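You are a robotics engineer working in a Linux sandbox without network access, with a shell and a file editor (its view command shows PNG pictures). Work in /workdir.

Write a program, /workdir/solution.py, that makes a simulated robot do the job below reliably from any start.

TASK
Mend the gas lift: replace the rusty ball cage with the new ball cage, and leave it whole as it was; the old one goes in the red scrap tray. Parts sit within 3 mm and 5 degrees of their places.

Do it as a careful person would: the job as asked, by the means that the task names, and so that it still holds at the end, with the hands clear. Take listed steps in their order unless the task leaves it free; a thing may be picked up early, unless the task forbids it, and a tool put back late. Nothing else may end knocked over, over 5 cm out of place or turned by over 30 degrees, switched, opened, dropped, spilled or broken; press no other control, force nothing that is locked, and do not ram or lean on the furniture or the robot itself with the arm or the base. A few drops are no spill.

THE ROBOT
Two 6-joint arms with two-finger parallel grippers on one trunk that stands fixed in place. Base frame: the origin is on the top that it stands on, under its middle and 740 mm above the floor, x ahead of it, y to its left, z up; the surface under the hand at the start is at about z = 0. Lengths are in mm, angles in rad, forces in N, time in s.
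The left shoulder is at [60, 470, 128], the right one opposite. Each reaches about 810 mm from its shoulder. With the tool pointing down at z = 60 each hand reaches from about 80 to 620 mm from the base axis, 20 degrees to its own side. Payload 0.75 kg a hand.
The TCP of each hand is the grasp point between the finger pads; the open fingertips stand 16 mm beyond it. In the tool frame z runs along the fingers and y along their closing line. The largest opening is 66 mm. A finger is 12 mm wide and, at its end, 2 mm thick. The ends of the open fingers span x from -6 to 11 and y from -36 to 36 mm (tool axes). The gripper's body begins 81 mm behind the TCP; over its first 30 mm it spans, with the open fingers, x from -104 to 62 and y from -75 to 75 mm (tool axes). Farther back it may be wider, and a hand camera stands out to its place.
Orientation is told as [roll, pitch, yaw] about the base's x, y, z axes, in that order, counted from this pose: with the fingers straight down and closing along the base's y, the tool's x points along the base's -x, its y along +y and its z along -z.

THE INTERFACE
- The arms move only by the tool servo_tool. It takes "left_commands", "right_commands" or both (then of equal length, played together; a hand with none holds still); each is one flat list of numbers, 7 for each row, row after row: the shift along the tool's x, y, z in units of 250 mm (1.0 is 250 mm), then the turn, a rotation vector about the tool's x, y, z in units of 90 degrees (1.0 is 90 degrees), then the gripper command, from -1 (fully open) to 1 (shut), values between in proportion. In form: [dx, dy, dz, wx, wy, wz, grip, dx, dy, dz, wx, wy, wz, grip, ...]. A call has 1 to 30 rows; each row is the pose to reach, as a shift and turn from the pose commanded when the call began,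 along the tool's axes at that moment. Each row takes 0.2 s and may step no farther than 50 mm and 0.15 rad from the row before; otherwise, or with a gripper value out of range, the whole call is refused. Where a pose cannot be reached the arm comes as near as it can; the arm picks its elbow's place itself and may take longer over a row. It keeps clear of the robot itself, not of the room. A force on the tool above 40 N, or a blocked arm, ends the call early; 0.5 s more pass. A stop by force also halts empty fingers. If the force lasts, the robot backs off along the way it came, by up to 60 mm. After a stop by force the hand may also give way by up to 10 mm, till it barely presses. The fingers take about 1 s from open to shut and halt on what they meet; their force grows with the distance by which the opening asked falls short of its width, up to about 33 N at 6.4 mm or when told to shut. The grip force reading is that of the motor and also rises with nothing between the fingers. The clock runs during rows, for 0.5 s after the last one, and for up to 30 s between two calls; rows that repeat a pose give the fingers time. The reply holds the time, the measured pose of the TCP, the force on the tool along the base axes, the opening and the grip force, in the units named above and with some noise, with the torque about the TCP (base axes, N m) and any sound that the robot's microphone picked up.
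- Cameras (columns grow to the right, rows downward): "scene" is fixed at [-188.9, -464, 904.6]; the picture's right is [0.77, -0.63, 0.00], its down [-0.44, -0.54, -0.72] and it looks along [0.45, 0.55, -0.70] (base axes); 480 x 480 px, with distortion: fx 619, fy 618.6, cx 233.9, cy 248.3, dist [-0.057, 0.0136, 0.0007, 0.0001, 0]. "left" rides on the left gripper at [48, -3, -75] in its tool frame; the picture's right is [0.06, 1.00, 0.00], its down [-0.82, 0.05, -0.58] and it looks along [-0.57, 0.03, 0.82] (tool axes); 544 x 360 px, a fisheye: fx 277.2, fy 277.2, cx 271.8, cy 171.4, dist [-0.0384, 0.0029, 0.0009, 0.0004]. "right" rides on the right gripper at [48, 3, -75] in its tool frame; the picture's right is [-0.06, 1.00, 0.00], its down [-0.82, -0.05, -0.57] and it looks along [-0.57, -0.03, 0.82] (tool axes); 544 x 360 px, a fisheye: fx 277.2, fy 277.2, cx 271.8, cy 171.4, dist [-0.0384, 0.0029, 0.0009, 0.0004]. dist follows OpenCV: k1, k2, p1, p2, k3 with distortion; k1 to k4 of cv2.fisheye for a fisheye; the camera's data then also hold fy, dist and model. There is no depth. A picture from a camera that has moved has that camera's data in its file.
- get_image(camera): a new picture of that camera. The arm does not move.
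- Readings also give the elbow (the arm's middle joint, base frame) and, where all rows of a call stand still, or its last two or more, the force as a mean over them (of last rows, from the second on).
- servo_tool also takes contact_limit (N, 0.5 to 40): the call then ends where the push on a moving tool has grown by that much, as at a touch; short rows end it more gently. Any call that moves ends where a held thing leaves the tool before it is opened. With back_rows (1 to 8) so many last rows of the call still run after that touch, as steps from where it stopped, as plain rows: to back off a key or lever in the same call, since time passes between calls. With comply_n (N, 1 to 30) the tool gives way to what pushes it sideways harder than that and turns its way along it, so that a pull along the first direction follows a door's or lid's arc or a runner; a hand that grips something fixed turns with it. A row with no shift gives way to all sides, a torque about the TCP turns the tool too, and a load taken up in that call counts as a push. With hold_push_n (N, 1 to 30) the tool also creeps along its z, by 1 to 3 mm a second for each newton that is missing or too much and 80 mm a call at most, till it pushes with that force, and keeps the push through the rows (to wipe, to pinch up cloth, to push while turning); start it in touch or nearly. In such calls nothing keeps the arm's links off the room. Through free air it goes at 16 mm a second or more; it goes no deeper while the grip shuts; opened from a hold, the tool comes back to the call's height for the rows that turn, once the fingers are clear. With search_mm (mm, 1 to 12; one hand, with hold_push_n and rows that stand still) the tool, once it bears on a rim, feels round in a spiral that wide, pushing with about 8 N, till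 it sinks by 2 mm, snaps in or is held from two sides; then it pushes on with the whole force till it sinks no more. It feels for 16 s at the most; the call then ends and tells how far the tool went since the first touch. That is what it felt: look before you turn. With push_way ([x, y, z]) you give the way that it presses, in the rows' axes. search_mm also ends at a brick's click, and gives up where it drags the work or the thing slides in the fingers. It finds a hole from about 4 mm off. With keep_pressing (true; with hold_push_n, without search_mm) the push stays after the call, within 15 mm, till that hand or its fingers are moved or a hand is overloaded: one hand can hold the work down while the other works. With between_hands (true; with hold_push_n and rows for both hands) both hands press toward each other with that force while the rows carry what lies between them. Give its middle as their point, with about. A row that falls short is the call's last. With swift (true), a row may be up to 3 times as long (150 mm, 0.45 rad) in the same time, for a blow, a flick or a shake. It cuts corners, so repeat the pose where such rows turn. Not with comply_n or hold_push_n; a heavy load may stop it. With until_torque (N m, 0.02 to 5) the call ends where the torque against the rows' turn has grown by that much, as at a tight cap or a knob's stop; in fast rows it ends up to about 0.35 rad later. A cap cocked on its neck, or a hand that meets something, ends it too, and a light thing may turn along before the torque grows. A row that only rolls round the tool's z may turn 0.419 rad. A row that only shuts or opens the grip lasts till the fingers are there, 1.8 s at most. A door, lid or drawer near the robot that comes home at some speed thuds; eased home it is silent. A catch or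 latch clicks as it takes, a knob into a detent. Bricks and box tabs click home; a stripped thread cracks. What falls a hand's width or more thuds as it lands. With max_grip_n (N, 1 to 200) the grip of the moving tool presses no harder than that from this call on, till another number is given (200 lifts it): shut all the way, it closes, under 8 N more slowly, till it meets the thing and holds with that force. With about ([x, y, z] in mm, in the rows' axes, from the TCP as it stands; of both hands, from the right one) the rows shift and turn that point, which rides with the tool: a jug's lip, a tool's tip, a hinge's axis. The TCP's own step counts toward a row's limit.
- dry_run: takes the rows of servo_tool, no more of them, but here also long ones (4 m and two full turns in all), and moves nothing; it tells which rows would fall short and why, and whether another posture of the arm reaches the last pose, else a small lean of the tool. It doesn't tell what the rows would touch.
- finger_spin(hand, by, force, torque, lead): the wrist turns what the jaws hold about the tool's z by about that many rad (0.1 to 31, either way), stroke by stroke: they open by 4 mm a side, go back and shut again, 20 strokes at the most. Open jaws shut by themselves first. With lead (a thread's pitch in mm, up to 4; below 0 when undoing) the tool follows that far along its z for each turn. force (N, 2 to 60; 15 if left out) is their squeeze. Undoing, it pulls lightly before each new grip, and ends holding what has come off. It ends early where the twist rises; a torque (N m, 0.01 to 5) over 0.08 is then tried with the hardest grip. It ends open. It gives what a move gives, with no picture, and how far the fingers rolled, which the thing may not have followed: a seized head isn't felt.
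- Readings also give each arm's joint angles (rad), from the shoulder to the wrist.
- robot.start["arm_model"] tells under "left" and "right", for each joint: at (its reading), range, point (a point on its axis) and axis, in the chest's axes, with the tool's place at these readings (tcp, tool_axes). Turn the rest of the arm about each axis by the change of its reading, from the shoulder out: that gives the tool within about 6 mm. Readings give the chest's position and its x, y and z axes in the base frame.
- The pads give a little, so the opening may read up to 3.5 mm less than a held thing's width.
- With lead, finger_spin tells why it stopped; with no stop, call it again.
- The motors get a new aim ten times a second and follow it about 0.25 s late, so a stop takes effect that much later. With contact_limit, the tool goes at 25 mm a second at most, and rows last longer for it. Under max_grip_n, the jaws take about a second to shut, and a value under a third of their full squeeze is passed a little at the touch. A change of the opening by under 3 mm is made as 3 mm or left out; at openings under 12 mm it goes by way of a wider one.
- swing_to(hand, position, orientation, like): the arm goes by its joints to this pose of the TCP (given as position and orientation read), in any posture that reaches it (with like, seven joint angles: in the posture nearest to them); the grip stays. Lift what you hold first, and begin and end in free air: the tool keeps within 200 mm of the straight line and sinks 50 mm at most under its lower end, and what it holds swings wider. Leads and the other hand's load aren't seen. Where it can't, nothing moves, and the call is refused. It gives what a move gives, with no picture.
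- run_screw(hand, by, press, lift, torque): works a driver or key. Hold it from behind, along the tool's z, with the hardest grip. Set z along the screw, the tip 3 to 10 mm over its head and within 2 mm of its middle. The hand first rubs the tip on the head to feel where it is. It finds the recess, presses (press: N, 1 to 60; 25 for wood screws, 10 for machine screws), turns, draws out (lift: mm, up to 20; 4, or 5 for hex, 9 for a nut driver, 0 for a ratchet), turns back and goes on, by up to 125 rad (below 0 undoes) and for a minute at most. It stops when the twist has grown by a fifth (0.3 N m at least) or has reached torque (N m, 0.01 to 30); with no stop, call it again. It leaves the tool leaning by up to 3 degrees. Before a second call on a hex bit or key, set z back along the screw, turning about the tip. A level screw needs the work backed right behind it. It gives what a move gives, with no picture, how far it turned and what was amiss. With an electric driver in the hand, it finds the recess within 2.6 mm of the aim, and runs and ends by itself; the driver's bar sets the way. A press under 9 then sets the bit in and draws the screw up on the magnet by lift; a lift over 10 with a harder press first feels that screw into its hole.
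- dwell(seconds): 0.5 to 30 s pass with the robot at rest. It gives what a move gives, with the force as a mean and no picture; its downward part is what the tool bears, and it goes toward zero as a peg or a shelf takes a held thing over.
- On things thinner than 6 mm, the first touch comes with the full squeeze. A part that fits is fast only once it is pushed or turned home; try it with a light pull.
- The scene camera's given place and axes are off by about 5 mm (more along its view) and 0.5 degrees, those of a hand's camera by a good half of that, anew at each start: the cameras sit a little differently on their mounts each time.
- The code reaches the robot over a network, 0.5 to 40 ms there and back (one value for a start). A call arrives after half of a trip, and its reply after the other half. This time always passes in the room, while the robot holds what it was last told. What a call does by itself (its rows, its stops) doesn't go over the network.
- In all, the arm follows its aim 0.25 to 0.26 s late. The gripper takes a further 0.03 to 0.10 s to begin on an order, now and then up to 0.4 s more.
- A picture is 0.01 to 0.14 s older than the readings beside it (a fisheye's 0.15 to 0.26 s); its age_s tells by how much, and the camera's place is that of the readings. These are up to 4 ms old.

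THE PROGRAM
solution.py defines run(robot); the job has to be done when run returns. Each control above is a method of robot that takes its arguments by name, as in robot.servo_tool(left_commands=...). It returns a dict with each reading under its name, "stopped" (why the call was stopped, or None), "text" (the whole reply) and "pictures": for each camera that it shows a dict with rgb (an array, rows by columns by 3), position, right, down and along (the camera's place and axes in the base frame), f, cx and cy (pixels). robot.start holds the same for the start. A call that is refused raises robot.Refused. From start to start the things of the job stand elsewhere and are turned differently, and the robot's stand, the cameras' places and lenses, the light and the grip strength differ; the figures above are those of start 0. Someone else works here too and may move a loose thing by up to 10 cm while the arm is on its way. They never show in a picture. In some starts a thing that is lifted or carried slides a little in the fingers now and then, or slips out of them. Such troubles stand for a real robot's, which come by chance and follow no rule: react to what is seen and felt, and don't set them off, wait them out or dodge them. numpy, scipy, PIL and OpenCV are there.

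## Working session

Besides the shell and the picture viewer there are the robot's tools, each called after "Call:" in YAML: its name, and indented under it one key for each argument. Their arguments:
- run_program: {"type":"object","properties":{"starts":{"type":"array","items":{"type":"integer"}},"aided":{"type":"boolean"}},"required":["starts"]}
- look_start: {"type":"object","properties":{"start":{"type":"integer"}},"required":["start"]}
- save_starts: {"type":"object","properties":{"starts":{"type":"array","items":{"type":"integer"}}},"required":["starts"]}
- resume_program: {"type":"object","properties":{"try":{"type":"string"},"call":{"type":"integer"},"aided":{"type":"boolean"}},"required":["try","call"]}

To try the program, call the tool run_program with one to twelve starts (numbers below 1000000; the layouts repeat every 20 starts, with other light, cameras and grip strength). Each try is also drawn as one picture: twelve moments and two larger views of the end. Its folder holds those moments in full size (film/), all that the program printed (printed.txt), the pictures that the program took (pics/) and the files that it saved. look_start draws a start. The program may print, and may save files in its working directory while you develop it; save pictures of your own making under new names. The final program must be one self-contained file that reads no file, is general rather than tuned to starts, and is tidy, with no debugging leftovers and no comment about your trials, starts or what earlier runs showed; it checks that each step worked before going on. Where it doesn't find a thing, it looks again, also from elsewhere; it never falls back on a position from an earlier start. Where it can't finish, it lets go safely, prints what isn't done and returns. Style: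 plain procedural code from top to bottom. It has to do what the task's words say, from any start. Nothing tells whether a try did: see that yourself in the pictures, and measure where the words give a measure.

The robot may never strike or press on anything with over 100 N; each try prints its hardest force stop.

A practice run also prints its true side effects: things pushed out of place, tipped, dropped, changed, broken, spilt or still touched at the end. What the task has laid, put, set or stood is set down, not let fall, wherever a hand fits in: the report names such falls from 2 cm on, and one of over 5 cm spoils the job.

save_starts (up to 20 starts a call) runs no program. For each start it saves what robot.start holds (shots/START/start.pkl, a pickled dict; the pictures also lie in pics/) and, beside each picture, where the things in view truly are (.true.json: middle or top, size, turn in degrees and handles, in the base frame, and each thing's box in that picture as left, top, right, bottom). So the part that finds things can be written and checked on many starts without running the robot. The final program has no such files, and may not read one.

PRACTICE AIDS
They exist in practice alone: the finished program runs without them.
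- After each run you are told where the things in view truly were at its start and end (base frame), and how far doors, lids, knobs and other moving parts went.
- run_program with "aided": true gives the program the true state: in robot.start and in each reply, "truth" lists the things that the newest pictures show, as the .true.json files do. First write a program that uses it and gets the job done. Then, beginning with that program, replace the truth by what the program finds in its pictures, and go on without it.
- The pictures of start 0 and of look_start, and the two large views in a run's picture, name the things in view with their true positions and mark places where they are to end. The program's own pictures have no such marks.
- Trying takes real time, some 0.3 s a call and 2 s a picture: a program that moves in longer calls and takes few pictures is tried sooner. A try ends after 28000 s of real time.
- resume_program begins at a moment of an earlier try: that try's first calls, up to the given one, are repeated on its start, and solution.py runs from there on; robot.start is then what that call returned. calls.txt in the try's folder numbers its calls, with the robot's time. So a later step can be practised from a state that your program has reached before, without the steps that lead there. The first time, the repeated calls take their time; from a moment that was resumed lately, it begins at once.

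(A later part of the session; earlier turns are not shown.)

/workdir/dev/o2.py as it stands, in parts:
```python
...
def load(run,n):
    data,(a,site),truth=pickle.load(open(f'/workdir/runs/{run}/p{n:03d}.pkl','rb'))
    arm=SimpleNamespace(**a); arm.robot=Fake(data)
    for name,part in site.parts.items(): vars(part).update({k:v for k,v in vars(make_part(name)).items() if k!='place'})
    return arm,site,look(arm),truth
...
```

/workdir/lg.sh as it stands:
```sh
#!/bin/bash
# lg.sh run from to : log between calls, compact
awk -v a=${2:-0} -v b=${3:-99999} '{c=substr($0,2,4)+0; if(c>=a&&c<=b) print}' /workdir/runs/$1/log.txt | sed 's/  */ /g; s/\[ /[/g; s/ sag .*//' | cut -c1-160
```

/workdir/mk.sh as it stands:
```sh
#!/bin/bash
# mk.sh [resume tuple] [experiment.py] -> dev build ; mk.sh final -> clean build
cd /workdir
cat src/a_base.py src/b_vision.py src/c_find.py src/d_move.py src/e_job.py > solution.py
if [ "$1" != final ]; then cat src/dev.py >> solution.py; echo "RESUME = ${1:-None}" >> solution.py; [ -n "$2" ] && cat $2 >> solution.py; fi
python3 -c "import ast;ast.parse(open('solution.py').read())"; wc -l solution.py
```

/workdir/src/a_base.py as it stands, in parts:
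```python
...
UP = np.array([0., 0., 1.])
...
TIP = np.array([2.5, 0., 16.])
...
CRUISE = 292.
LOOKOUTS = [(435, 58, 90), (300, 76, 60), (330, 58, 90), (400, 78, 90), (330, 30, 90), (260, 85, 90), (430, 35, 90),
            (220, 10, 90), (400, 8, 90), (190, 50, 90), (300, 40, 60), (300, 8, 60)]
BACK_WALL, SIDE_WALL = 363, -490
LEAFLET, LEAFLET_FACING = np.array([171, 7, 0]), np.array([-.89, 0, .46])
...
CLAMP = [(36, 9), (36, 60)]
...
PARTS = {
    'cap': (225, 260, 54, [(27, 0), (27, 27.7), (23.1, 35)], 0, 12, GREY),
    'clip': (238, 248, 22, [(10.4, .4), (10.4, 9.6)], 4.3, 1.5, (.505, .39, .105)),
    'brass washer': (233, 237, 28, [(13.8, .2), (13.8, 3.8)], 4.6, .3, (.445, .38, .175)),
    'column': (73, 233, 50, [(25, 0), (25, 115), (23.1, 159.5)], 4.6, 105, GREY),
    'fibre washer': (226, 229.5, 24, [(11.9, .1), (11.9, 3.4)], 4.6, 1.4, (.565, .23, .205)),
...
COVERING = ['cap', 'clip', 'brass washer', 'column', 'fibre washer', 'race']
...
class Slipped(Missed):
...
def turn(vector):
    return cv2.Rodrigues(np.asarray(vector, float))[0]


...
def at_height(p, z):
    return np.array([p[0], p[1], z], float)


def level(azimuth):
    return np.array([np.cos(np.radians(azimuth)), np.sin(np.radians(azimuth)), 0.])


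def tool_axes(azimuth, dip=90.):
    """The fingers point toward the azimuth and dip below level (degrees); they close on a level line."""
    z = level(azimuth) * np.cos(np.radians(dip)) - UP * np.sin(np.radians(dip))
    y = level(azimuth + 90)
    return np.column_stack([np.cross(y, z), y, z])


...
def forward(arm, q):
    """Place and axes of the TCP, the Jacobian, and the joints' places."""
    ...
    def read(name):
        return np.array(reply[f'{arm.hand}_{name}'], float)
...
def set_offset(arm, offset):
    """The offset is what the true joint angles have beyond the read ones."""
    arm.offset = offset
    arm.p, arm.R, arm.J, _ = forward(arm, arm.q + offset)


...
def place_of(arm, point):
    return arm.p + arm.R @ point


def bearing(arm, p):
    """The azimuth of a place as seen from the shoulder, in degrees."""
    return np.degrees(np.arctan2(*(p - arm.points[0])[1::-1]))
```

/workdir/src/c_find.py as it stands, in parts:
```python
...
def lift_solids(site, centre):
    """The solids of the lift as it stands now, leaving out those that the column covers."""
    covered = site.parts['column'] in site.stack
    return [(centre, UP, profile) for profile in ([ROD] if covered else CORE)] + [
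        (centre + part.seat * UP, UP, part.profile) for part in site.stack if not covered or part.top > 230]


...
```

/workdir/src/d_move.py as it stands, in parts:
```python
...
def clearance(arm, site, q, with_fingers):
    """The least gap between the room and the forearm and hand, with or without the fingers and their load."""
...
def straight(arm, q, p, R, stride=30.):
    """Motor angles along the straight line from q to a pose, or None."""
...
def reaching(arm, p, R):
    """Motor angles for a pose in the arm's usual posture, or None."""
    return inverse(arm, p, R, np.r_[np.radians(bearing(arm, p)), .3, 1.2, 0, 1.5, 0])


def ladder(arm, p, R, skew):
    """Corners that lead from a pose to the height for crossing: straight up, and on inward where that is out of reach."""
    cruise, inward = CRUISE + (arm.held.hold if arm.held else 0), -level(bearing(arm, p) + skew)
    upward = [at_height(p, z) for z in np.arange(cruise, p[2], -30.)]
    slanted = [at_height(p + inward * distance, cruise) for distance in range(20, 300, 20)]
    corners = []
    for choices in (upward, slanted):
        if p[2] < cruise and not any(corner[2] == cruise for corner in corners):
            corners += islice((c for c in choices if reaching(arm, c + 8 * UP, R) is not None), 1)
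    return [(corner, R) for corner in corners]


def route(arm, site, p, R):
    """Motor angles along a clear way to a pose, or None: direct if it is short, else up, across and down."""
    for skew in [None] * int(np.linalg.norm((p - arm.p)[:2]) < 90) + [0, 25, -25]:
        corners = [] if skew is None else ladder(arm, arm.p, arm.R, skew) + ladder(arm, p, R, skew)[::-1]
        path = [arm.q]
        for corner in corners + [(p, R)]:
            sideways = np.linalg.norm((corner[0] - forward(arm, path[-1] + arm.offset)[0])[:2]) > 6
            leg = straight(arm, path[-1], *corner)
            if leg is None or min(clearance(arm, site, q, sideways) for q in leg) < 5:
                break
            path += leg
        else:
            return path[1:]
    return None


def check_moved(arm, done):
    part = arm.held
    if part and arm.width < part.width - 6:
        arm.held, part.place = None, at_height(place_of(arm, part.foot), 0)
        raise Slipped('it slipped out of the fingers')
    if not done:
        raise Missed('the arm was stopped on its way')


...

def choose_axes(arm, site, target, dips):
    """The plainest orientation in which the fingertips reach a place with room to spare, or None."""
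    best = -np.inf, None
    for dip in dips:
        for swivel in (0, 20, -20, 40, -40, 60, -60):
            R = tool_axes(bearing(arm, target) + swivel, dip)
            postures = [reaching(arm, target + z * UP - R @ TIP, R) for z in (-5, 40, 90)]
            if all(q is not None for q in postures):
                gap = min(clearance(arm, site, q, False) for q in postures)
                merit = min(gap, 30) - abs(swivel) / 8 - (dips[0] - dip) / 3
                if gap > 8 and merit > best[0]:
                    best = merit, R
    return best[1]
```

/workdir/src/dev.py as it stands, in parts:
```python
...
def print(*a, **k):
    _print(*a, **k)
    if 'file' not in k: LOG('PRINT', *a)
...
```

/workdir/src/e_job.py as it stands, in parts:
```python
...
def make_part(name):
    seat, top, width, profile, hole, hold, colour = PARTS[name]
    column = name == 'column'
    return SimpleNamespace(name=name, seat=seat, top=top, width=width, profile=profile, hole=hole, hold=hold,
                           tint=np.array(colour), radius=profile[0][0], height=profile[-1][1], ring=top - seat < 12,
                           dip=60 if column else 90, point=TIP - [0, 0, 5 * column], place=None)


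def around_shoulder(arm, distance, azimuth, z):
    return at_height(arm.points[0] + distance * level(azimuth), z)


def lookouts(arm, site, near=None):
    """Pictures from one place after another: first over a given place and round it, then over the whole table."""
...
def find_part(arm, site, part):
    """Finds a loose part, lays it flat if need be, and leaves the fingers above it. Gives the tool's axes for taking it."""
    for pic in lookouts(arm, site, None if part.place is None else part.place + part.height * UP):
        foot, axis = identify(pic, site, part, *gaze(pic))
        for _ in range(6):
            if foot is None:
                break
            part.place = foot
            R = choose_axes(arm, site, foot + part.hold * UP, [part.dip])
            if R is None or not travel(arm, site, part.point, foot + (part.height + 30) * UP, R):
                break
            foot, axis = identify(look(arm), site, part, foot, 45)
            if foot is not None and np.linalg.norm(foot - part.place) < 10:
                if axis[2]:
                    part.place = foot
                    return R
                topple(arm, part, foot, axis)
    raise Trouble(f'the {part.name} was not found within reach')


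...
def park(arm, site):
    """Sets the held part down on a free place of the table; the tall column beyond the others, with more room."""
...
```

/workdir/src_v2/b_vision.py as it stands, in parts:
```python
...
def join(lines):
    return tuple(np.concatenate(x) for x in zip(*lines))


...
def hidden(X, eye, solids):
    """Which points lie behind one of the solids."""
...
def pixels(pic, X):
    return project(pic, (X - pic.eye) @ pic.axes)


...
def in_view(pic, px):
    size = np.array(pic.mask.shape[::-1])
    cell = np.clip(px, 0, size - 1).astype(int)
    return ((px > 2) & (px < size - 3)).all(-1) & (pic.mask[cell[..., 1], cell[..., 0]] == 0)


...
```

```bash
cd /workdir && python3 - <<'E'
def sub(path, old, new, count=1):
    s=open(path).read(); assert old in s, old[:50]; open(path,'w').write(s.replace(old,new,count))
d='src/d_move.py'
sub(d,'''    """Corners that lead from a pose to the height for crossing: straight up, and on inward where that is out of reach."""
    cruise, inward = CRUISE + (arm.held.hold if arm.held else 0), -level(bearing(arm, p) + skew)
''','''    """Corners that lead from a pose to the height for crossing: straight up, and on inward where that is out of reach.

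    Close to the shoulder they lead outward, or the elbow would swing back too far."""
    cruise, inward = CRUISE + (arm.held.hold if arm.held else 0), -level(bearing(arm, p) + skew)
    if np.linalg.norm((p - arm.points[0])[:2]) < 240 and p[2] < cruise - 60:
        return [(p + 40 * UP, R), (around_shoulder(arm, 260, bearing(arm, p) + skew, cruise), R)]
''')
sub(d,"""        corners = [] if skew is None""","""        corners = [] if skew is None""")
sub(d,"""    for skew in [None] * int(np.linalg.norm((p - arm.p)[:2]) < 90) + [0, 25, -25]:""","""    least = min(5, clearance(arm, site, arm.q, False) - 1)
    for skew in [None] * int(np.linalg.norm((p - arm.p)[:2]) < 160) + [0, 25, -25]:""")
sub(d,"for q in leg) < 5:","for q in leg) < least:")
e='src/e_job.py'
sub(e,'''def around_shoulder(arm, distance, azimuth, z):
    return at_height(arm.points[0] + distance * level(azimuth), z)


''','')
open('src/a_base.py','a').write('''

def around_shoulder(arm, distance, azimuth, z):
    return at_height(arm.points[0] + distance * level(azimuth), z)
''')
E
cat > dev/geo.py <<'E'
exec(open('/workdir/dev/o2.py').read())
import json,glob,copy
np.set_printoptions(precision=0,suppress=True,linewidth=200)
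arm0,site0,pic0,_=load('023_start2',19)
held0=arm0.held; mask0=pic0.mask
def things(n):
    out={}
    for f in glob.glob(f'/workdir/shots/{n}/pics/*.true.json'):
        t=json.load(open(f))
        for x in (t if isinstance(t,list) else t['things']): out[x['name']]=x
    return out
def go(arm,site,point,target,R):
    if R is None: return None
    path=route(arm,site,target-R@point,R)
    if not path: return None
    gap=min(clearance(arm,site,q,False) for q in path)
    arm.q=path[-1]; set_offset(arm,arm.offset); return round(gap)
def jump(arm,point,target,R):
    path=straight(arm,arm.q,target-R@point,R)
    if path is None: return 'UNREACH'
    arm.q=path[-1]; set_offset(arm,arm.offset); return ''
def hold(arm,part,R,foot):
    part.foot,part.axis=R.T@(foot-(foot+part.hold*UP-R@part.point)),R.T@UP; arm.held=part; part.place=None
def desc(arm,R,p): 
    return None if R is None else (round(np.degrees(np.arctan2(R[1,1],R[0,1]))-90-bearing(arm,p)),round(np.degrees(np.arcsin(-R[2,2]))))
for n in map(int,sys.argv[1:]):
    T=things(n); arm=copy.copy(arm0); arm.held=None; set_offset(arm,np.zeros(6))
    parts={k:make_part(k) for k in PARTS}
    lift=at_height(T['column end cap']['centre'],0); tray=T.get('red scrap tray'); 
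    site=SimpleNamespace(parts=parts,stack=[parts[k] for k in ['rusty cage']+COVERING[::-1]],centre=lift,offset=np.zeros(6),touch=None,table=None)
    Rl=tool_axes(bearing(arm,lift)); arm.q=reaching(arm,at_height(lift,280),Rl); set_offset(arm,arm.offset)
    out=[]
    def set_down(arm,site,spot,R,colour):
        part=arm.held; g=go(arm,site,part.foot,spot+110*UP,R)
        if g is None: return False
        out.append(f'{part.name[:4]}@{np.linalg.norm((spot-arm.points[0])[:2]):.0f}/{bearing(arm,spot):.0f}{desc(arm,R,spot)}g{g}'+jump(arm,part.foot,spot,R)); part.place=spot; arm.held=None; jump(arm,TIP,place_of(arm,TIP)+(part.height-part.hold+25)*UP,R); return True
    def off(name):
        part=parts[name]; 
        if go(arm,site,TIP,at_height(lift,270),Rl) is None: out.append('NOHOVER')
        R=tool_axes(bearing(arm,lift),part.dip); hold(arm,part,R,lift+part.seat*UP); site.stack.remove(part); out.append(jump(arm,part.foot,at_height(lift,264),R))
    def pick(name):
        part=parts[name]; foot=part.place; R=choose_axes(arm,site,foot+part.hold*UP,[part.dip]); g=go(arm,site,part.point,foot+(part.height+30)*UP,R)
        out.append(f'pick {name[:4]}{desc(arm,R,foot)}g{g}')
        if g is not None: hold(arm,part,R,foot)
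    def on(name):
        part=parts[name]; az=bearing(arm,lift); R=tool_axes(az,part.dip); above=at_height(lift,271.5)
        if arm.held is None: return
        out.append(f"on g{go(arm,site,part.foot,above-110*(name=='column')*(level(az)+level(az+90)),R)}"+jump(arm,part.foot,above,R)); arm.held=None; site.stack.append(part); jump(arm,TIP,at_height(lift,270),R)
    try:
        for name in COVERING:
            if name=='fibre washer':
                parts[name].place=parts['column'].place; site.stack.remove(parts[name]); go(arm,site,TIP,at_height(lift,270),Rl); pick('column'); park(arm,site); pick(name)
            else: off(name)
            park(arm,site)
        off('rusty cage')
        if tray:
            c=np.array(tray['top']); vis=[]
            G=np.array([[x,y,10] for x in np.linspace(-60,60,9) for y in np.linspace(-40,40,7)])@turn(np.radians(tray['yaw'])*UP).T+c
            for d,az,dip in LOOKOUTS:
                a=copy.copy(arm); pl=around_shoulder(a,d,az,280)
                if go(a,site,TIP,pl,tool_axes(az,dip)) is None: vis.append('x'); continue
                pic0.eye,pic0.axes=a.p+a.R@a.eye,a.R@a.lens
                ok=in_view(pic0,pixels(pic0,G))&~hidden(G,pic0.eye,lift_solids(site,lift)+[(lift,UP,CLAMP),(place_of(a,a.held.foot),a.R@a.held.axis,a.held.profile)])
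                vis.append(int(ok.mean()*9.9))
            out.append('vis '+''.join(map(str,vis)))
            if not set_down(arm,site,c,choose_axes(arm,site,c,[90,75,60]),None): out.append('NOTRAY')
        arm.held=None
        parts['new cage'].place=lift+[-120,169,19]
        for name in ['new cage']+COVERING[::-1]: pick(name); on(name)
    except Trouble as t: out.append('TROUBLE '+str(t))
    print(n,lift[:2],'tray',None if not tray else np.array(tray['top'][:2])-lift[:2],' '.join(x for x in out if x),flush=True)
E
python3 dev/geo.py 0 1 2 5 9 11
```

```text
0 [ 287. -157.] tray [ 26. 141.] cap@250/0(0, 90)g98 clip@250/18(0, 90)g119 bras@250/32(0, 90)g43 colu@420/10(0, 60)g124 pick colu(0, 60)g105 colu@420/28(0, 60)g87 pick fibr(0, 90)g27 fibr@250/48(-60, 90)g30 race@250/62(-320, 90)g34 vis 693850967063 rust@520/61(-60, 75)g48 pick new (0, 90)g45 on g51 pick race(-320, 90)g34 on g34 pick fibr(-60, 90)g44 on g44 pick colu(0, 60)g80 on g93 pick bras(0, 90)g43 on g43 pick clip(0, 90)g102 on g114 pick cap(0, 90)g98 on g98
1 [ 358. -157.] tray [  8. 138.] cap@250/0(0, 90)g98 clip@250/18(0, 90)g107 bras@250/32(0, 90)g47 colu@420/10(0, 60)g145 pick colu(0, 60)g105 colu@420/-8(0, 60)g37 pick fibr(0, 90)g27 fibr@250/48(0, 90)g30 race@250/62(0, 90)g61 vis 397730647595 rust@545/56(0, 90)g42 pick new (0, 90)g43 on g100 pick race(0, 90)g61 on g61 pick fibr(0, 90)g58 on g58 pick colu(0, 60)g37 on g37 pick bras(0, 90)g47 on g47 pick clip(0, 90)g102 on g107 pick cap(0, 90)g98 on g98
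2 [287. -86.] tray [  0. 188.] cap@250/0(0, 90)g27 clip@250/18(0, 90)g56 bras@250/32(0, 90)g46 colu@420/10(0, 60)g74 pick colu(0, 60)g74 colu@420/28(0, 60)g75 pick fibr(0, 90)g27 fibr@250/48(0, 90)g30 race@250/62(0, 90)g29 vis 0x0120952x70 rust@615/68(-20, 75)g40 pick new (0, 90)g45 on g39 pick race(0, 90)g29 on g29 pick fibr(0, 90)g36 on g36 pick colu(0, 60)g79 on g60 pick bras(0, 90)g46 on g46 pick clip(0, 90)g56 on g56 pick cap(0, 90)g27 on g27
5 [ 252. -122.] tray [-14. 221.] cap@250/0(0, 90)g63 clip@250/18(0, 90)g92 bras@250/32(0, 90)g82 colu@420/10(0, 60)g89 pick colu(0, 60)g89 colu@420/28(0, 60)g94 pick fibr(0, 90)g22 fibr@250/48(20, 90)g22 race@250/62(0, 90)g23 vis 460370940080 rust@596/73(0, 75)g61 pick new (-340, 90)g30 on g11 pick race(0, 90)g23 on g23 pick fibr(20, 90)g36 on g36 pick colu(0, 60)g105 on g79 pick bras(0, 90)g79 on g82 pick clip(0, 90)g92 on g92 pick cap(0, 90)g63 on g63Traceback (most recent call last):
  File "/workdir/dev/geo.py", line 54, in <module>
    park(arm,site)
    ~~~~^^^^^^^^^^
  File "<string>", line 973, in park
AttributeError: 'NoneType' object has no attribute 'name'
```

```bash
cd /workdir && python3 - <<'E'
def sub(path, old, new, count=1):
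    s=open(path).read(); assert old in s, old[:50]; open(path,'w').write(s.replace(old,new,count))
s=open('src/a_base.py').read()
i,j=s.index('LOOKOUTS = ['),s.index('BACK_WALL, SIDE_WALL')
open('src/a_base.py','w').write(s[:i]+"""LOOKOUTS = [(435, 58, 90), (430, 38, 90), (340, 70, 60), (400, 78, 90), (330, 58, 90), (330, 30, 90), (270, 80, 90),
            (220, 10, 90), (400, 8, 90), (220, 45, 90), (300, 40, 60), (300, 8, 60)]
"""+s[j:])
sub('dev/geo.py',"except Trouble as t:","except Exception as t:")
sub('dev/geo.py',"    return None if R is None else (round(np.degrees(np.arctan2(R[1,1],R[0,1]))-90-bearing(arm,p)),round(np.degrees(np.arcsin(-R[2,2]))))",
"    if R is None: return 'NOAXES'\n    v=(round((np.degrees(np.arctan2(R[1,1],R[0,1]))-90-bearing(arm,p)+180)%360-180),round(np.degrees(np.arcsin(-R[2,2]))))\n    return '' if v in((0,90),(0,60)) else str(v).replace(' ','')")
E
python3 dev/geo.py 9 11 2 4 15 17 18 19 | sed 's/pick /p:/g; s/ on / o:/g'
```

```text
9 [216. -86.] tray [ -8. 199.] cap@250/0g27 clip@250/18g55 bras@250/32g46 colu@420/10g53 p:colug53 colu@420/28g58 p:fibrNOAXESgNone TROUBLE 'NoneType' object has no attribute 'name'
11 [216. -86.] tray [  5. 155.] cap@250/0g27 clip@250/18g55 bras@250/32g46 colu@420/10g53 p:colug53 colu@420/28g58 p:fibrNOAXESgNone TROUBLE 'NoneType' object has no attribute 'name'
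2 [287. -86.] tray [  0. 188.] cap@250/0g27 clip@250/18g56 bras@250/32g46 colu@420/10g74 p:colug74 colu@420/28g75 p:fibrg27 fibr@250/48g30 race@250/62g29 vis 098102152070 rust@615/68(-20,75)g40 p:new g45 o:g39 p:raceg29 o:g29 p:fibrg36 o:g36 p:colug79 o:g60 p:brasg46 o:g46 p:clipg56 o:g56 p:capg27 o:g27
4 [287. -86.] tray [  9. 185.] cap@250/0g27 clip@250/18g56 bras@250/32g46 colu@420/10g74 p:colug74 colu@420/28g75 p:fibrg27 fibr@250/48g30 race@250/62g29 vis 188002062070 rust@616/67(-20,75)g36 p:new g39 o:g39 p:raceg29 o:g29 p:fibrg36 o:g36 p:colug79 o:g60 p:brasg46 o:g46 p:clipg56 o:g56 p:capg27 o:g27
15 [287. -86.] tray [ 23. 205.] cap@250/0g27 clip@250/18g56 bras@250/32g46 colu@420/10g74 p:colug74 colu@420/28g75 p:fibrg27 fibr@250/48g30 race@250/62g29 vis 076001052070 rust@640/67(-20,60)g58 p:new g45 o:g39 p:raceg29 o:g29 p:fibrg36 o:g36 p:colug79 o:g60 p:brasg46 o:g46 p:clipg56 o:g56 p:capg27 o:g27
17 [287. -86.] tray [  1. 203.] cap@250/0g27 clip@250/18g56 bras@250/32g46 colu@420/10g74 p:colug74 colu@420/28g75 p:fibrg27 fibr@250/48g30 race@250/62g29 vis 096103151080 NOTRAY p:new g39 o:g39 p:raceg29 o:g29 p:fibrg36 o:g36 p:colug79 o:g60 p:brasg46 o:g46 p:clipg56 o:g56 p:capg27 o:g27
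18 [287. -86.] tray [ 16. 143.] cap@250/0g27 clip@250/18g56 bras@250/32g46 colu@420/10g74 p:colug74 colu@420/28g75 p:fibrg27 fibr@250/48g30 race@250/62g29 vis 299202056062 rust@580/65(-60,75)g40 p:new g39 o:g39 p:raceg29 o:g29 p:fibrg36 o:g36 p:colug79 o:g60 p:brasg46 o:g46 p:clipg56 o:g56 p:capg27 o:g27
19 [287. -86.] tray [  8. 143.] cap@250/0g27 clip@250/18g56 bras@250/32g46 colu@420/10g74 p:colug74 colu@420/28g75 p:fibrg27 fibr@250/48g30 race@250/62g29 vis 299203055061 rust@577/66(-60,75)g50 p:new g45 o:g39 p:raceg29 o:g29 p:fibrg36 o:g36 p:colug79 o:g60 p:brasg46 o:g46 p:clipg56 o:g56 p:capg27 o:g27
```

```bash
cd /workdir && python3 - <<'E'
def sub(path, old, new, count=1):
    s=open(path).read(); assert old in s, old[:50]; open(path,'w').write(s.replace(old,new,count))
d='src/d_move.py'
sub(d,"for swivel in (0, 20, -20, 40, -40, 60, -60):","for swivel in (0, 20, -20, 40, -40, 60, -60, 80, -80, 100, -100):")
sub(d,"for z in (-5, 40, 90)]","for z in (-12, 50, 120)]")
E
python3 dev/geo.py 9 11 17 15 3 6 7 8 10 12 13 14 16 | sed 's/pick /p:/g; s/ on / o:/g; s/cap@250.0g[0-9]* clip@250.18g[0-9]* bras@250.32g[0-9]*//; s/p:brasg.*//'
```

```text
9 [216. -86.] tray [ -8. 199.]  colu@420/10g53 p:colug53 colu@420/28g58 p:fibr(-100,90)g18 fibr@250/48g26 race@250/62g29 vis 599509820060 rust@602/76(-40,75)g51 p:new (-40,90)g27 o:g5 p:raceg29 o:g29 p:fibrg36 o:g36 p:colug79 o:g45 
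11 [216. -86.] tray [  5. 155.]  colu@420/10g53 p:colug53 colu@420/28g58 p:fibr(-100,90)g18 fibr@250/48g26 race@250/62g29 vis 799208650050 rust@563/73(-80,75)g53 p:new (-40,90)g27 o:g5 p:raceg29 o:g29 p:fibrg36 o:g36 p:colug79 o:g45 
17 [287. -86.] tray [  1. 203.]  colu@420/10g74 p:colug74 colu@420/28g75 p:fibrg27 fibr@250/48g30 race@250/62g29 vis 096103151080 rust@630/69(-40,60)g77 p:new NOAXESgNone p:raceg29 o:g29 p:fibrg36 o:g36 p:colug79 o:g60 
15 [287. -86.] tray [ 23. 205.]  colu@420/10g74 p:colug74 colu@420/28g75 p:fibrg27 fibr@250/48g30 race@250/62g29 vis 076001052070 rust@640/67(-40,60)g62 p:new NOAXESgNone p:raceg29 o:g29 p:fibrg36 o:g36 p:colug79 o:g60 
3 [ 287. -157.] tray [-23. 230.]  colu@420/10g124 p:colug105 colu@420/28g87 p:fibrg27 fibr@250/48(-60,90)g30 race@250/62(40,90)g34 vis 499105292090 rust@580/69(0,75)g85 p:new g52 o:g51 p:race(40,90)g34 o:g34 p:fibr(-60,90)g44 o:g44 p:colug80 o:g93 
6 [ 358. -157.] tray [ -6. 221.]  colu@420/10g145 p:colug105 colu@420/-8g37 p:fibrg27 fibr@250/48g30 race@250/62g61 vis 179161075095 rust@609/61(0,75)g76 p:new g76 o:g100 p:raceg61 o:g61 p:fibrg58 o:g58 p:colug37 o:g37 
7 [ 358. -157.] tray [-13. 224.]  colu@420/10g145 p:colug105 colu@420/-8g37 p:fibrg27 fibr@250/48g30 race@250/62g61 vis 279151085095 rust@608/62(0,75)g79 p:new g83 o:g100 p:raceg61 o:g61 p:fibrg58 o:g58 p:colug37 o:g37 
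8 [ 252. -122.] tray [ -9. 211.]  colu@420/10g89 p:colug89 colu@420/28g94 p:fibrg22 fibr@250/48(-20,90)g22 race@250/62g23 vis 599307441080 rust@588/72(-20,75)g69 p:new (20,90)g30 o:g11 p:raceg23 o:g23 p:fibr(-20,90)g39 o:g39 p:colug105 o:g79 
10 [ 287. -157.] tray [ 17. 166.]  colu@420/10g124 p:colug105 colu@420/28g87 p:fibrg27 fibr@250/48(-60,90)g30 race@250/62(40,90)g34 vis 599635067072 rust@538/63(-40,75)g53 p:new g51 o:g51 p:race(40,90)g34 o:g34 p:fibr(-60,90)g44 o:g44 p:colug80 o:g93 
12 [ 287. -157.] tray [ 16. 191.]  colu@420/10g124 p:colug105 colu@420/28g87 p:fibrg27 fibr@250/48(-60,90)g30 race@250/62(40,90)g34 vis 499424067082 rust@560/64(-20,75)g64 p:new g51 o:g51 p:race(40,90)g34 o:g34 p:fibr(-60,90)g44 o:g44 p:colug80 o:g93 
13 [ 287. -157.] tray [ 15. 232.]  colu@420/10g124 p:colug105 colu@420/28g87 p:fibrg27 fibr@250/48(-60,90)g30 race@250/62(40,90)g34 vis 299012074090 rust@596/66(0,75)g61 p:new g52 o:g51 p:race(40,90)g34 o:g34 p:fibr(-60,90)g44 o:g44 p:colug80 o:g93 
14 [ 287. -157.] tray [ 29. 221.]  colu@420/10g124 p:colug105 colu@420/28g87 p:fibrg27 fibr@250/48(-60,90)g30 race@250/62(40,90)g34 vis 199223076082 rust@592/64(-20,75)g63 p:new g48 o:g51 p:race(40,90)g34 o:g34 p:fibr(-60,90)g44 o:g44 p:colug80 o:g93 
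16 [ 358. -157.] tray [ 36. 154.]  colu@420/10g145 p:colug105 colu@420/-8g37 p:fibrg27 fibr@250/48g30 race@250/62g61 vis 369670029195 rust@574/54(-60,75)g65 p:new g55 o:g100 p:raceg61 o:g61 p:fibrg58 o:g58 p:colug37 o:g37 
```

```bash
cd /workdir && python3 - <<'E'
def sub(path, old, new, count=1):
    s=open(path).read(); assert old in s, old[:50]; open(path,'w').write(s.replace(old,new,count))
d='src/d_move.py'
s=open(d).read()
i,j=s.index('def route('),s.index('def check_moved(')
s=s[:i]+'''def route(arm, site, p, R):
    """Motor angles along a clear way to a pose, or None: direct if it is short, else up, across and down."""
    best = min(5, clearance(arm, site, arm.q, False) - 1), None
    for skew in [None] * int(np.linalg.norm((p - arm.p)[:2]) < 160) + [0, 20, -20, 40, -40]:
        corners = [] if skew is None else ladder(arm, arm.p, arm.R, skew) + ladder(arm, p, R, skew)[::-1]
        path, gap = [arm.q], np.inf
        for corner in corners + [(p, R)]:
            sideways = np.linalg.norm((corner[0] - forward(arm, path[-1] + arm.offset)[0])[:2]) > 6
            leg = straight(arm, path[-1], *corner)
            if leg is None:
                break
            path, gap = path + leg, min(gap, *(clearance(arm, site, q, sideways) for q in leg))
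        else:
            if gap > 15:
                return path[1:]
            if gap > best[0]:
                best = gap, path[1:]
    return best[1]


'''+s[j:]
open(d,'w').write(s)
sub(d,"def choose_axes(arm, site, target, dips):","def choose_axes(arm, site, target, dips, headroom=120):")
sub(d,"for z in (-12, 50, 120)]","for z in (-12, headroom / 2, headroom)]")
sub('src/e_job.py',"R = choose_axes(arm, site, foot + part.hold * UP, [part.dip])","R = choose_axes(arm, site, foot + part.hold * UP, [part.dip], 70)")
sub('dev/geo.py',"foot+part.hold*UP,[part.dip])","foot+part.hold*UP,[part.dip],70)")
E
python3 dev/geo.py 9 17 5 0 | sed 's/pick /p:/g; s/ on / o:/g'; ./mk.sh
```

```text
9 [216. -86.] tray [ -8. 199.] cap@250/0g27 clip@250/18g55 bras@250/32g46 colu@420/10g53 p:colug53 colu@420/28g58 p:fibr(-100,90)g18 fibr@250/48g26 race@250/62g29 vis 599509820060 rust@602/76(-40,75)g51 p:new (-40,90)g27 o:g24 p:raceg29 o:g29 p:fibrg36 o:g36 p:colug79 o:g45 p:brasg42 o:g46 p:clipg54 o:g55 p:capg27 o:g27
17 [287. -86.] tray [  1. 203.] cap@250/0g27 clip@250/18g56 bras@250/32g46 colu@420/10g74 p:colug74 colu@420/28g75 p:fibrg27 fibr@250/48g30 race@250/62g29 vis 096103151080 rust@630/69(-40,60)g77 p:new g63 o:g39 p:raceg29 o:g29 p:fibrg36 o:g36 p:colug79 o:g60 p:brasg46 o:g46 p:clipg56 o:g56 p:capg27 o:g27
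5 [ 252. -122.] tray [-14. 221.] cap@250/0g63 clip@250/18g92 bras@250/32g82 colu@420/10g89 p:colug89 colu@420/28g94 p:fibrg22 fibr@250/48(-20,90)g22 race@250/62g23 vis 499307540080 rust@596/73(0,75)g61 p:new (20,90)g30 o:g30 p:raceg23 o:g23 p:fibr(-20,90)g39 o:g39 p:colug105 o:g79 p:brasg79 o:g82 p:clipg92 o:g92 p:capg63 o:g63
0 [ 287. -157.] tray [ 26. 141.] cap@250/0g98 clip@250/18g119 bras@250/32g43 colu@420/10g124 p:colug105 colu@420/28g87 p:fibrg27 fibr@250/48(-60,90)g30 race@250/62(40,90)g34 vis 699835067063 rust@520/61(-60,75)g48 p:new g45 o:g51 p:race(40,90)g34 o:g34 p:fibr(-60,90)g44 o:g44 p:colug80 o:g93 p:brasg43 o:g43 p:clipg102 o:g114 p:capg98 o:g98
1171 solution.py
```

Call:
run_program:
  starts: [5,9,2]
  aided: true

```text
start 5: the program ran to its end; ended at 242 s after 192 calls; force stops 0; side effects: none; picture: runs/026_start5/film.png
truly, at the start (base frame, mm): new ball cage middle [132.0, 47.0, 22.0], turned -90.0 degrees; outer column middle [252.0, -122.0, 153.0], turned -90.0 degrees; column end cap middle [252.0, -122.0, 243.0], turned -90.0 degrees; red scrap tray top [238.0, 99.0, 4.0], turned -76.0 degrees; arm pad middle [307.0, 413.0, 37.0], turned -90.0 degrees; pad plate middle [385.0, 413.0, 21.0], turned -90.0 degrees; armrest leaflet middle [531.0, 568.0, 133.0], turned -90.0 degrees; armrest column middle [332.0, 799.0, 105.0], turned -90.0 degrees; height trigger middle [192.0, 773.0, 31.0], turned -90.0 degrees
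truly, at the end (base frame, mm): rubber bumper middle [252.0, -122.0, 206.0], turned -90.0 degrees; new ball cage middle [132.0, 47.0, 22.0], turned -90.0 degrees; bearing race middle [252.0, -122.0, 224.0], turned -90.0 degrees; outer column middle [475.0, -403.0, 80.0], turned -142.0 degrees; brass washer middle [274.0, -343.0, 2.0], turned -127.0 degrees; retaining clip middle [298.0, -398.0, 5.0], turned -140.0 degrees; column end cap middle [307.0, -476.0, 18.0], turned -152.0 degrees; red scrap tray top [238.0, 99.0, 4.0], turned -76.0 degrees; arm pad middle [307.0, 413.0, 37.0], turned -90.0 degrees; pad plate middle [385.0, 413.0, 21.0], turned -90.0 degrees; armrest leaflet middle [531.0, 568.0, 133.0], turned -90.0 degrees; armrest column middle [332.0, 799.0, 105.0], turned -90.0 degrees; height trigger middle [192.0, 773.0, 31.0], turned -90.0 degrees
fibre washer: it is not on the lift; trying again
Stopped: the column was not found within reach.
Not done: park the fibre washer, park the race, scrap the rusty cage, put on the new cage, put on the race, put on the fibre washer, put on the column, put on the brass washer, put on the clip, put on the cap

start 9: the program ran to its end; ended at 232 s after 188 calls; force stops 0; side effects: none; picture: runs/026_start9/film.png
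truly, at the start (base frame, mm): new ball cage middle [96.0, 83.0, 22.0], turned -90.0 degrees; outer column middle [217.0, -87.0, 153.0], turned -90.0 degrees; column end cap middle [216.0, -86.0, 243.0], turned -90.0 degrees; red scrap tray top [208.0, 113.0, 4.0], turned -61.0 degrees; arm pad middle [271.0, 449.0, 37.0], turned -90.0 degrees; pad plate middle [349.0, 449.0, 21.0], turned -90.0 degrees; armrest leaflet middle [495.0, 604.0, 133.0], turned -90.0 degrees; armrest column middle [296.0, 835.0, 105.0], turned -90.0 degrees
truly, at the end (base frame, mm): rubber bumper middle [216.0, -86.0, 206.0], turned -90.0 degrees; bearing race middle [216.0, -86.0, 214.0], turned -90.0 degrees; new ball cage middle [96.0, 83.0, 22.0], turned -90.0 degrees; bearing race middle [216.0, -86.0, 224.0], turned -90.0 degrees; outer column middle [470.0, -398.0, 80.0], turned -153.0 degrees; brass washer middle [269.0, -336.0, 2.0], turned -124.0 degrees; retaining clip middle [294.0, -392.0, 5.0], turned -138.0 degrees; column end cap middle [307.0, -470.0, 18.0], turned -159.0 degrees; rusty ball cage middle [216.0, -86.0, 219.0], turned -90.0 degrees; red scrap tray top [208.0, 113.0, 4.0], turned -61.0 degrees; arm pad middle [271.0, 449.0, 37.0], turned -90.0 degrees; pad plate middle [349.0, 449.0, 21.0], turned -90.0 degrees; armrest leaflet middle [495.0, 604.0, 133.0], turned -90.0 degrees; armrest column middle [296.0, 835.0, 105.0], turned -90.0 degrees
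fibre washer: it is not on the lift; trying again
Stopped: the column was not found within reach.
Not done: park the fibre washer, park the race, scrap the rusty cage, put on the new cage, put on the race, put on the fibre washer, put on the column, put on the brass washer, put on the clip, put on the cap

start 2: the program ran to its end; ended at 66 s after 55 calls; force stops 0; side effects: none; picture: runs/026_start2/film.png
truly, at the start (base frame, mm): new ball cage middle [167.0, 83.0, 22.0], turned -90.0 degrees; outer column middle [287.0, -87.0, 153.0], turned -90.0 degrees; column end cap middle [287.0, -86.0, 243.0], turned -90.0 degrees; red scrap tray top [287.0, 102.0, 4.0], turned -59.0 degrees; arm pad middle [342.0, 449.0, 37.0], turned -90.0 degrees; pad plate middle [420.0, 449.0, 21.0], turned -90.0 degrees; armrest leaflet middle [566.0, 604.0, 133.0], turned -90.0 degrees; armrest column middle [367.0, 835.0, 105.0], turned -90.0 degrees
truly, at the end (base frame, mm): new ball cage middle [167.0, 83.0, 22.0], turned -90.0 degrees; outer column middle [287.0, -86.0, 153.0], turned -90.0 degrees; retaining clip middle [287.0, -86.0, 243.0], turned -90.0 degrees; column end cap middle [305.0, -468.0, 18.0], turned -149.0 degrees; red scrap tray top [287.0, 102.0, 4.0], turned -59.0 degrees; arm pad middle [342.0, 449.0, 37.0], turned -90.0 degrees; pad plate middle [420.0, 449.0, 21.0], turned -90.0 degrees; armrest leaflet middle [566.0, 604.0, 133.0], turned -90.0 degrees; armrest column middle [367.0, 835.0, 105.0], turned -90.0 degrees
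clip: the lift does not look as it should; trying again
clip: the lift does not look as it should; trying again
clip: the lift does not look as it should; trying again
clip: the lift does not look as it should; trying again
clip: the lift does not look as it should; trying again
clip: the lift does not look as it should; trying again
clip: the lift does not look as it should; trying again
Stopped: the clip could not be moved.
Not done: park the clip, park the brass washer, park the column, park the fibre washer, park the race, scrap the rusty cage, put on the new cage, put on the race, put on the fibre washer, put on the column, put on the brass washer, put on the clip, put on the cap
```

```bash
cd /workdir; ./lg.sh 026_start2 0 40 | cut -c1-130 | grep -v "nudge" | head -50; grep -h "FELT\|GRASPED" runs/026_start[59]/log.txt | sed 's/  */ /g'; ./lg.sh 026_start5 160 175 | cut -c1-130 | head -30
```

```text
[1 1.9] travel True [291.8 -408.0 240.0] miss [-0.6 -1.2 1.4] [-0.3 -0.3 -0.2]
[2 1.9] look p001 tip [291.2 -409.2 241.4] w 66.0 
[2 1.9] calib True [49.3 3.0 -79.8]
[3 5.7] travel True [290.5 -101.2 300.0] miss [-0.4 -0.8 3.1] [-0.2 -0.6 0.0]
[4 5.7] look p002 tip [290.1 -102.0 303.1] w 66.0 
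[4 5.7] fit_lift 0.82 moves tip by [4.6 1.0 1.1] off [-0.0 -0.0 -0.2 -1.0 -0.8 1.0] [293.1 -87.8]
[4 5.7] ===== cap park real 5
[5 6.9] grip 67 -> 66.0 tip [294.7 -100.9 304.5] F [-4.5 -7.9 -8.1]
[6 8.7] travel True [293.1 -87.8 274.0] miss [1.1 -0.8 -2.7] [-0.6 -0.2 -0.2]
[7 8.7] look p003 tip [294.2 -88.6 271.3] w 66.0 
[7 8.7] fit_lift 0.83 moves tip by [-0.3 0.1 0.4] off [0.1 -0.1 -0.1 -1.3 -0.9 1.6] [292.7 -87.5]
[8 10.3] grip 14 -> 14.5 tip [293.4 -87.8 267.4] F [1.8 3.2 0.6]
[8 10.3] descend [293.4 -87.8 267.4] to [292.7 -87.5 251.0] (5.0,) F [1.8 3.2 0.6]
[13 13.9] descended True miss [-0.7 0.2 12.9]
[14 14.8] ease tip [291.3 -87.6 267.6] F [-6.0 -11.1 -8.8]
[15 16.3] grip 67 -> 65.9 tip [291.3 -87.7 268.1] F [-0.8 -1.6 -1.1]
[15 16.3] FELT cap 0.0 tip [291.3 -87.7 268.1] ()
[16 17.8] slide [292.7 -87.5 255.1] miss [2.4 0.5 -4.8] F [4.7 7.3 3.4]
[16 17.8] descend [295.1 -86.9 250.3] to [292.7 -87.5 245.1] () F [4.7 7.3 3.4]
[17 18.7] descended False miss [0.9 0.7 -0.9]
[18 20.5] grip 0 -> 52.8 tip [292.7 -87.2 244.8] F [4.2 5.4 2.7]
[18 20.5] GRASPED cap w 52.8 tip-foot [-0.0 0.2 11.7]
[19 20.5] TEXT ['heard: pop']
[19 22.2] slide [292.7 -87.3 263.5] miss [0.8 0.5 -0.8] F [-1.9 -1.9 -3.1]
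[20 27.4] travel True [310.0 -470.1 110.0] miss [-0.3 -0.0 -1.5] [0.2 -0.2 -0.2]
[21 27.4] look p004 tip [309.4 -470.2 119.6] w 52.8 [('colum', [305.0, -469.0, 118.0], 2)]
[21 27.4] fit_part cap 0.31 [309.0 -470.2 108.3] d [-0.7 -0.1 -0.2] tilt [-0.4 -0.3]
[21 27.4] fit_part cap 0.84 [309.8 -469.9 100.2] d [0.1 0.2 -8.3] tilt [-1.6 -0.9]
[21 27.4] load cap [2.2 0.3 35.3] [1.3 -0.7]
[21 27.4] share_of 1.00 [305.0 -470.1 0.0]
[22 29.4] slide [310.0 -470.1 14.0] miss [-1.8 -0.2 1.3] F [2.7 -0.3 1.8]
[22 29.4] descend [308.2 -470.3 15.3] to [310.0 -470.1 -12.0] () F [2.7 -0.3 1.8]
[30 35.3] descended True miss [1.5 0.2 12.8]
[31 36.0] ease tip [310.1 -470.0 19.9] F [-3.0 1.4 -0.7]
[32 37.1] grip 67 -> 65.8 tip [310.3 -470.0 20.0] F [-4.1 1.0 -1.6]
[33 39.3] slide [310.3 -470.0 68.0] miss [0.8 0.7 0.4] F [-1.0 0.4 -4.5]
[33 39.3] ===== clip park real 42
[34 40.6] grip 35 -> 34.8 tip [310.9 -469.6 68.7] F [-1.2 -0.6 -3.0]
[35 45.9] travel True [292.7 -87.5 263.5] miss [-1.5 -1.8 4.7] [0.4 -0.8 -0.2]
[36 45.9] look p005 tip [291.2 -89.2 268.2] w 34.8 
[36 45.9] fit_lift 0.44 moves tip by [1.3 2.2 -7.6] off [0.0 0.7 0.1 -1.0 -1.2 1.7] [292.9 -87.3]
[36 45.9] fit_lift 0.47 moves tip by [1.2 2.2 -7.6] off [0.2 0.5 0.5 -1.4 -1.5 1.4] [292.6 -87.5]
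[36 45.9] fit_lift 0.43 moves tip by [1.3 2.3 -7.6] off [0.0 0.7 0.1 -1.0 -1.2 1.6] [292.9 -87.3]
[36 45.9] PRINT clip: the lift does not look as it should; trying again
[37 47.1] grip 35 -> 34.8 tip [291.2 -89.2 267.9] F [0.8 -0.2 1.7]
[38 48.4] travel True [292.7 -87.5 263.5] miss [-0.8 -0.1 -0.5] [-0.4 0.0 0.1]
[39 48.4] look p006 tip [292.0 -87.5 263.0] w 34.8 
[39 48.4] fit_lift 0.47 moves tip by [1.4 1.4 -7.7] off [0.1 0.6 0.3 -1.3 -1.2 1.4] [292.7 -87.4]
[39 48.4] fit_lift 0.46 moves tip by [1.3 1.4 -7.7] off [0.1 0.6 0.4 -1.4 -1.3 1.4] [292.7 -87.4]
[39 48.4] fit_lift 0.47 moves tip by [1.4 1.4 -7.7] off [0.1 0.6 0.4 -1.4 -1.3 1.4] [292.7 -87.4]
[ 18 21.8] FELT cap 0.0 tip [ 251.0 -115.0 262.2] ()
[ 25 28.5] GRASPED cap w 52.9 tip-foot [-0.3 0.0 11.0]
[ 52 62.3] FELT clip 0.4 tip [ 249.6 -115.2 248.4] ()
[ 57 66.4] GRASPED clip w 19.9 tip-foot [-0.4 -0.6 1.3]
[ 82 97.9] FELT brass washer 0.0 tip [ 249.9 -115.6 237.3] ()
[ 88 103.0] GRASPED brass washer w 24.9 tip-foot [-0.4 0.2 -0.2]
[ 117 137.9] FELT column -0.1 tip [ 250.2 -114.3 232.8] ()
[ 129 151.3] GRASPED column w 49.6 tip-foot [ -0.6 0.3 106.3]
[ 159 190.1] FELT fibre washer -3.9 tip [ 249.9 -114.7 225.8] ()
[ 14 15.9] FELT cap 0.0 tip [220.4 -87.3 262.2] ()
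[ 23 23.8] GRASPED cap w 52.4 tip-foot [-0.4 -0.4 11.1]
[ 53 59.6] FELT clip 0.1 tip [222.6 -85.9 247.1] ()
[ 59 64.3] GRASPED clip w 19.5 tip-foot [-0.1 0.1 0.8]
[ 88 98.7] FELT brass washer -0.3 tip [222.4 -87.8 236.7] ()
[ 93 103.0] GRASPED brass washer w 25.1 tip-foot [-0.4 -0.1 0.3]
[ 120 135.6] FELT column -0.2 tip [221.9 -88.0 233.5] ()
[ 130 147.5] GRASPED column w 49.0 tip-foot [ -0.9 -1.4 104.4]
[ 157 184.3] FELT fibre washer -4.1 tip [221.2 -87.0 225.6] ()
[160 192.1] slide [250.1 -115.1 263.5] miss [-0.1 0.2 -3.7] F [-2.1 -1.9 -3.4]
[160 192.1] PRINT fibre washer: it is not on the lift; trying again
[160 192.1] ===== column park real 229
[161 193.4] grip 63 -> 62.7 tip [250.2 -115.1 260.8] F [-2.2 -5.3 -6.4]
[162 197.7] travel True [467.2 -397.9 229.5] miss [2.2 1.2 -0.0] [0.4 -0.4 0.1]
[163 197.7] look p014 tip [469.5 -396.7 229.5] w 62.7 
[163 197.7] fit_part column 0.72 [479.0 -395.8 -2.7] d [2.7 -0.6 -2.7] tilt [-0.9 0.2]
[163 197.7] identify column None None
[163 197.7] travel False [477.1 -396.1 329.5] miss [-7.6 -0.6 -100.0] [0.4 -0.4 0.1]
[164 200.1] travel True [396.0 -339.4 329.5] miss [-2.0 0.7 2.0] [-0.0 -0.0 0.3]
[165 200.1] look p015 tip [393.9 -338.7 331.5] w 62.7 
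[165 200.1] fit_part column 0.94 [477.9 -396.4 -1.9] d [2.4 -2.2 -1.9] tilt [-0.3 0.5]
[165 200.1] fit_part column 0.50 [212.9 -51.7 -0.0] d [-5.5 -0.3 -0.0] tilt [2.0 0.4]
[165 200.1] identify column None None
[166 202.4] travel True [420.3 -477.3 329.5] miss [-0.3 -0.5 -0.1] [0.4 0.3 0.0]
[167 202.4] look p016 tip [420.0 -477.7 329.4] w 62.7 
[167 202.4] fit_part column 0.85 [477.0 -397.4 -1.1] d [1.1 -2.4 -1.1] tilt [-0.1 0.8]
[167 202.4] identify column None None
[168 206.6] travel True [290.4 -101.0 280.0] miss [-2.6 0.1 -1.3] [-0.3 -0.0 0.2]
[169 206.6] look p017 tip [287.8 -100.9 278.7] w 62.7 
[169 206.6] fit_part column 0.58 [240.0 -102.3 -0.0] d [-2.2 -0.1 -0.0] tilt [0.3 -0.0]
[169 206.6] identify column [240.0 -102.3 0.0] [0.0 0.0 1.0]
[170 209.2] travel True [398.7 -205.2 280.0] miss [1.1 -1.2 2.5] [0.2 -0.0 0.0]
[171 209.2] look p018 tip [399.8 -206.3 282.5] w 62.7 
[171 209.2] fit_part column 0.81 [478.4 -397.5 -2.0] d [2.2 -1.5 -2.0] tilt [-0.2 0.2]
[171 209.2] identify column None None
[172 212.3] travel True [176.2 -150.4 280.0] miss [0.7 0.4 -1.2] [0.1 -0.2 -0.1]
[173 212.3] look p019 tip [176.9 -150.0 278.8] w 62.7 
[173 212.3] fit_part column 0.52 [254.9 595.1 -0.0] d [4.7 1.4 -0.0] tilt [-1.2 -0.1]
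[173 212.3] identify column [254.9 595.1 0.0] [0.0 0.0 1.0]
```

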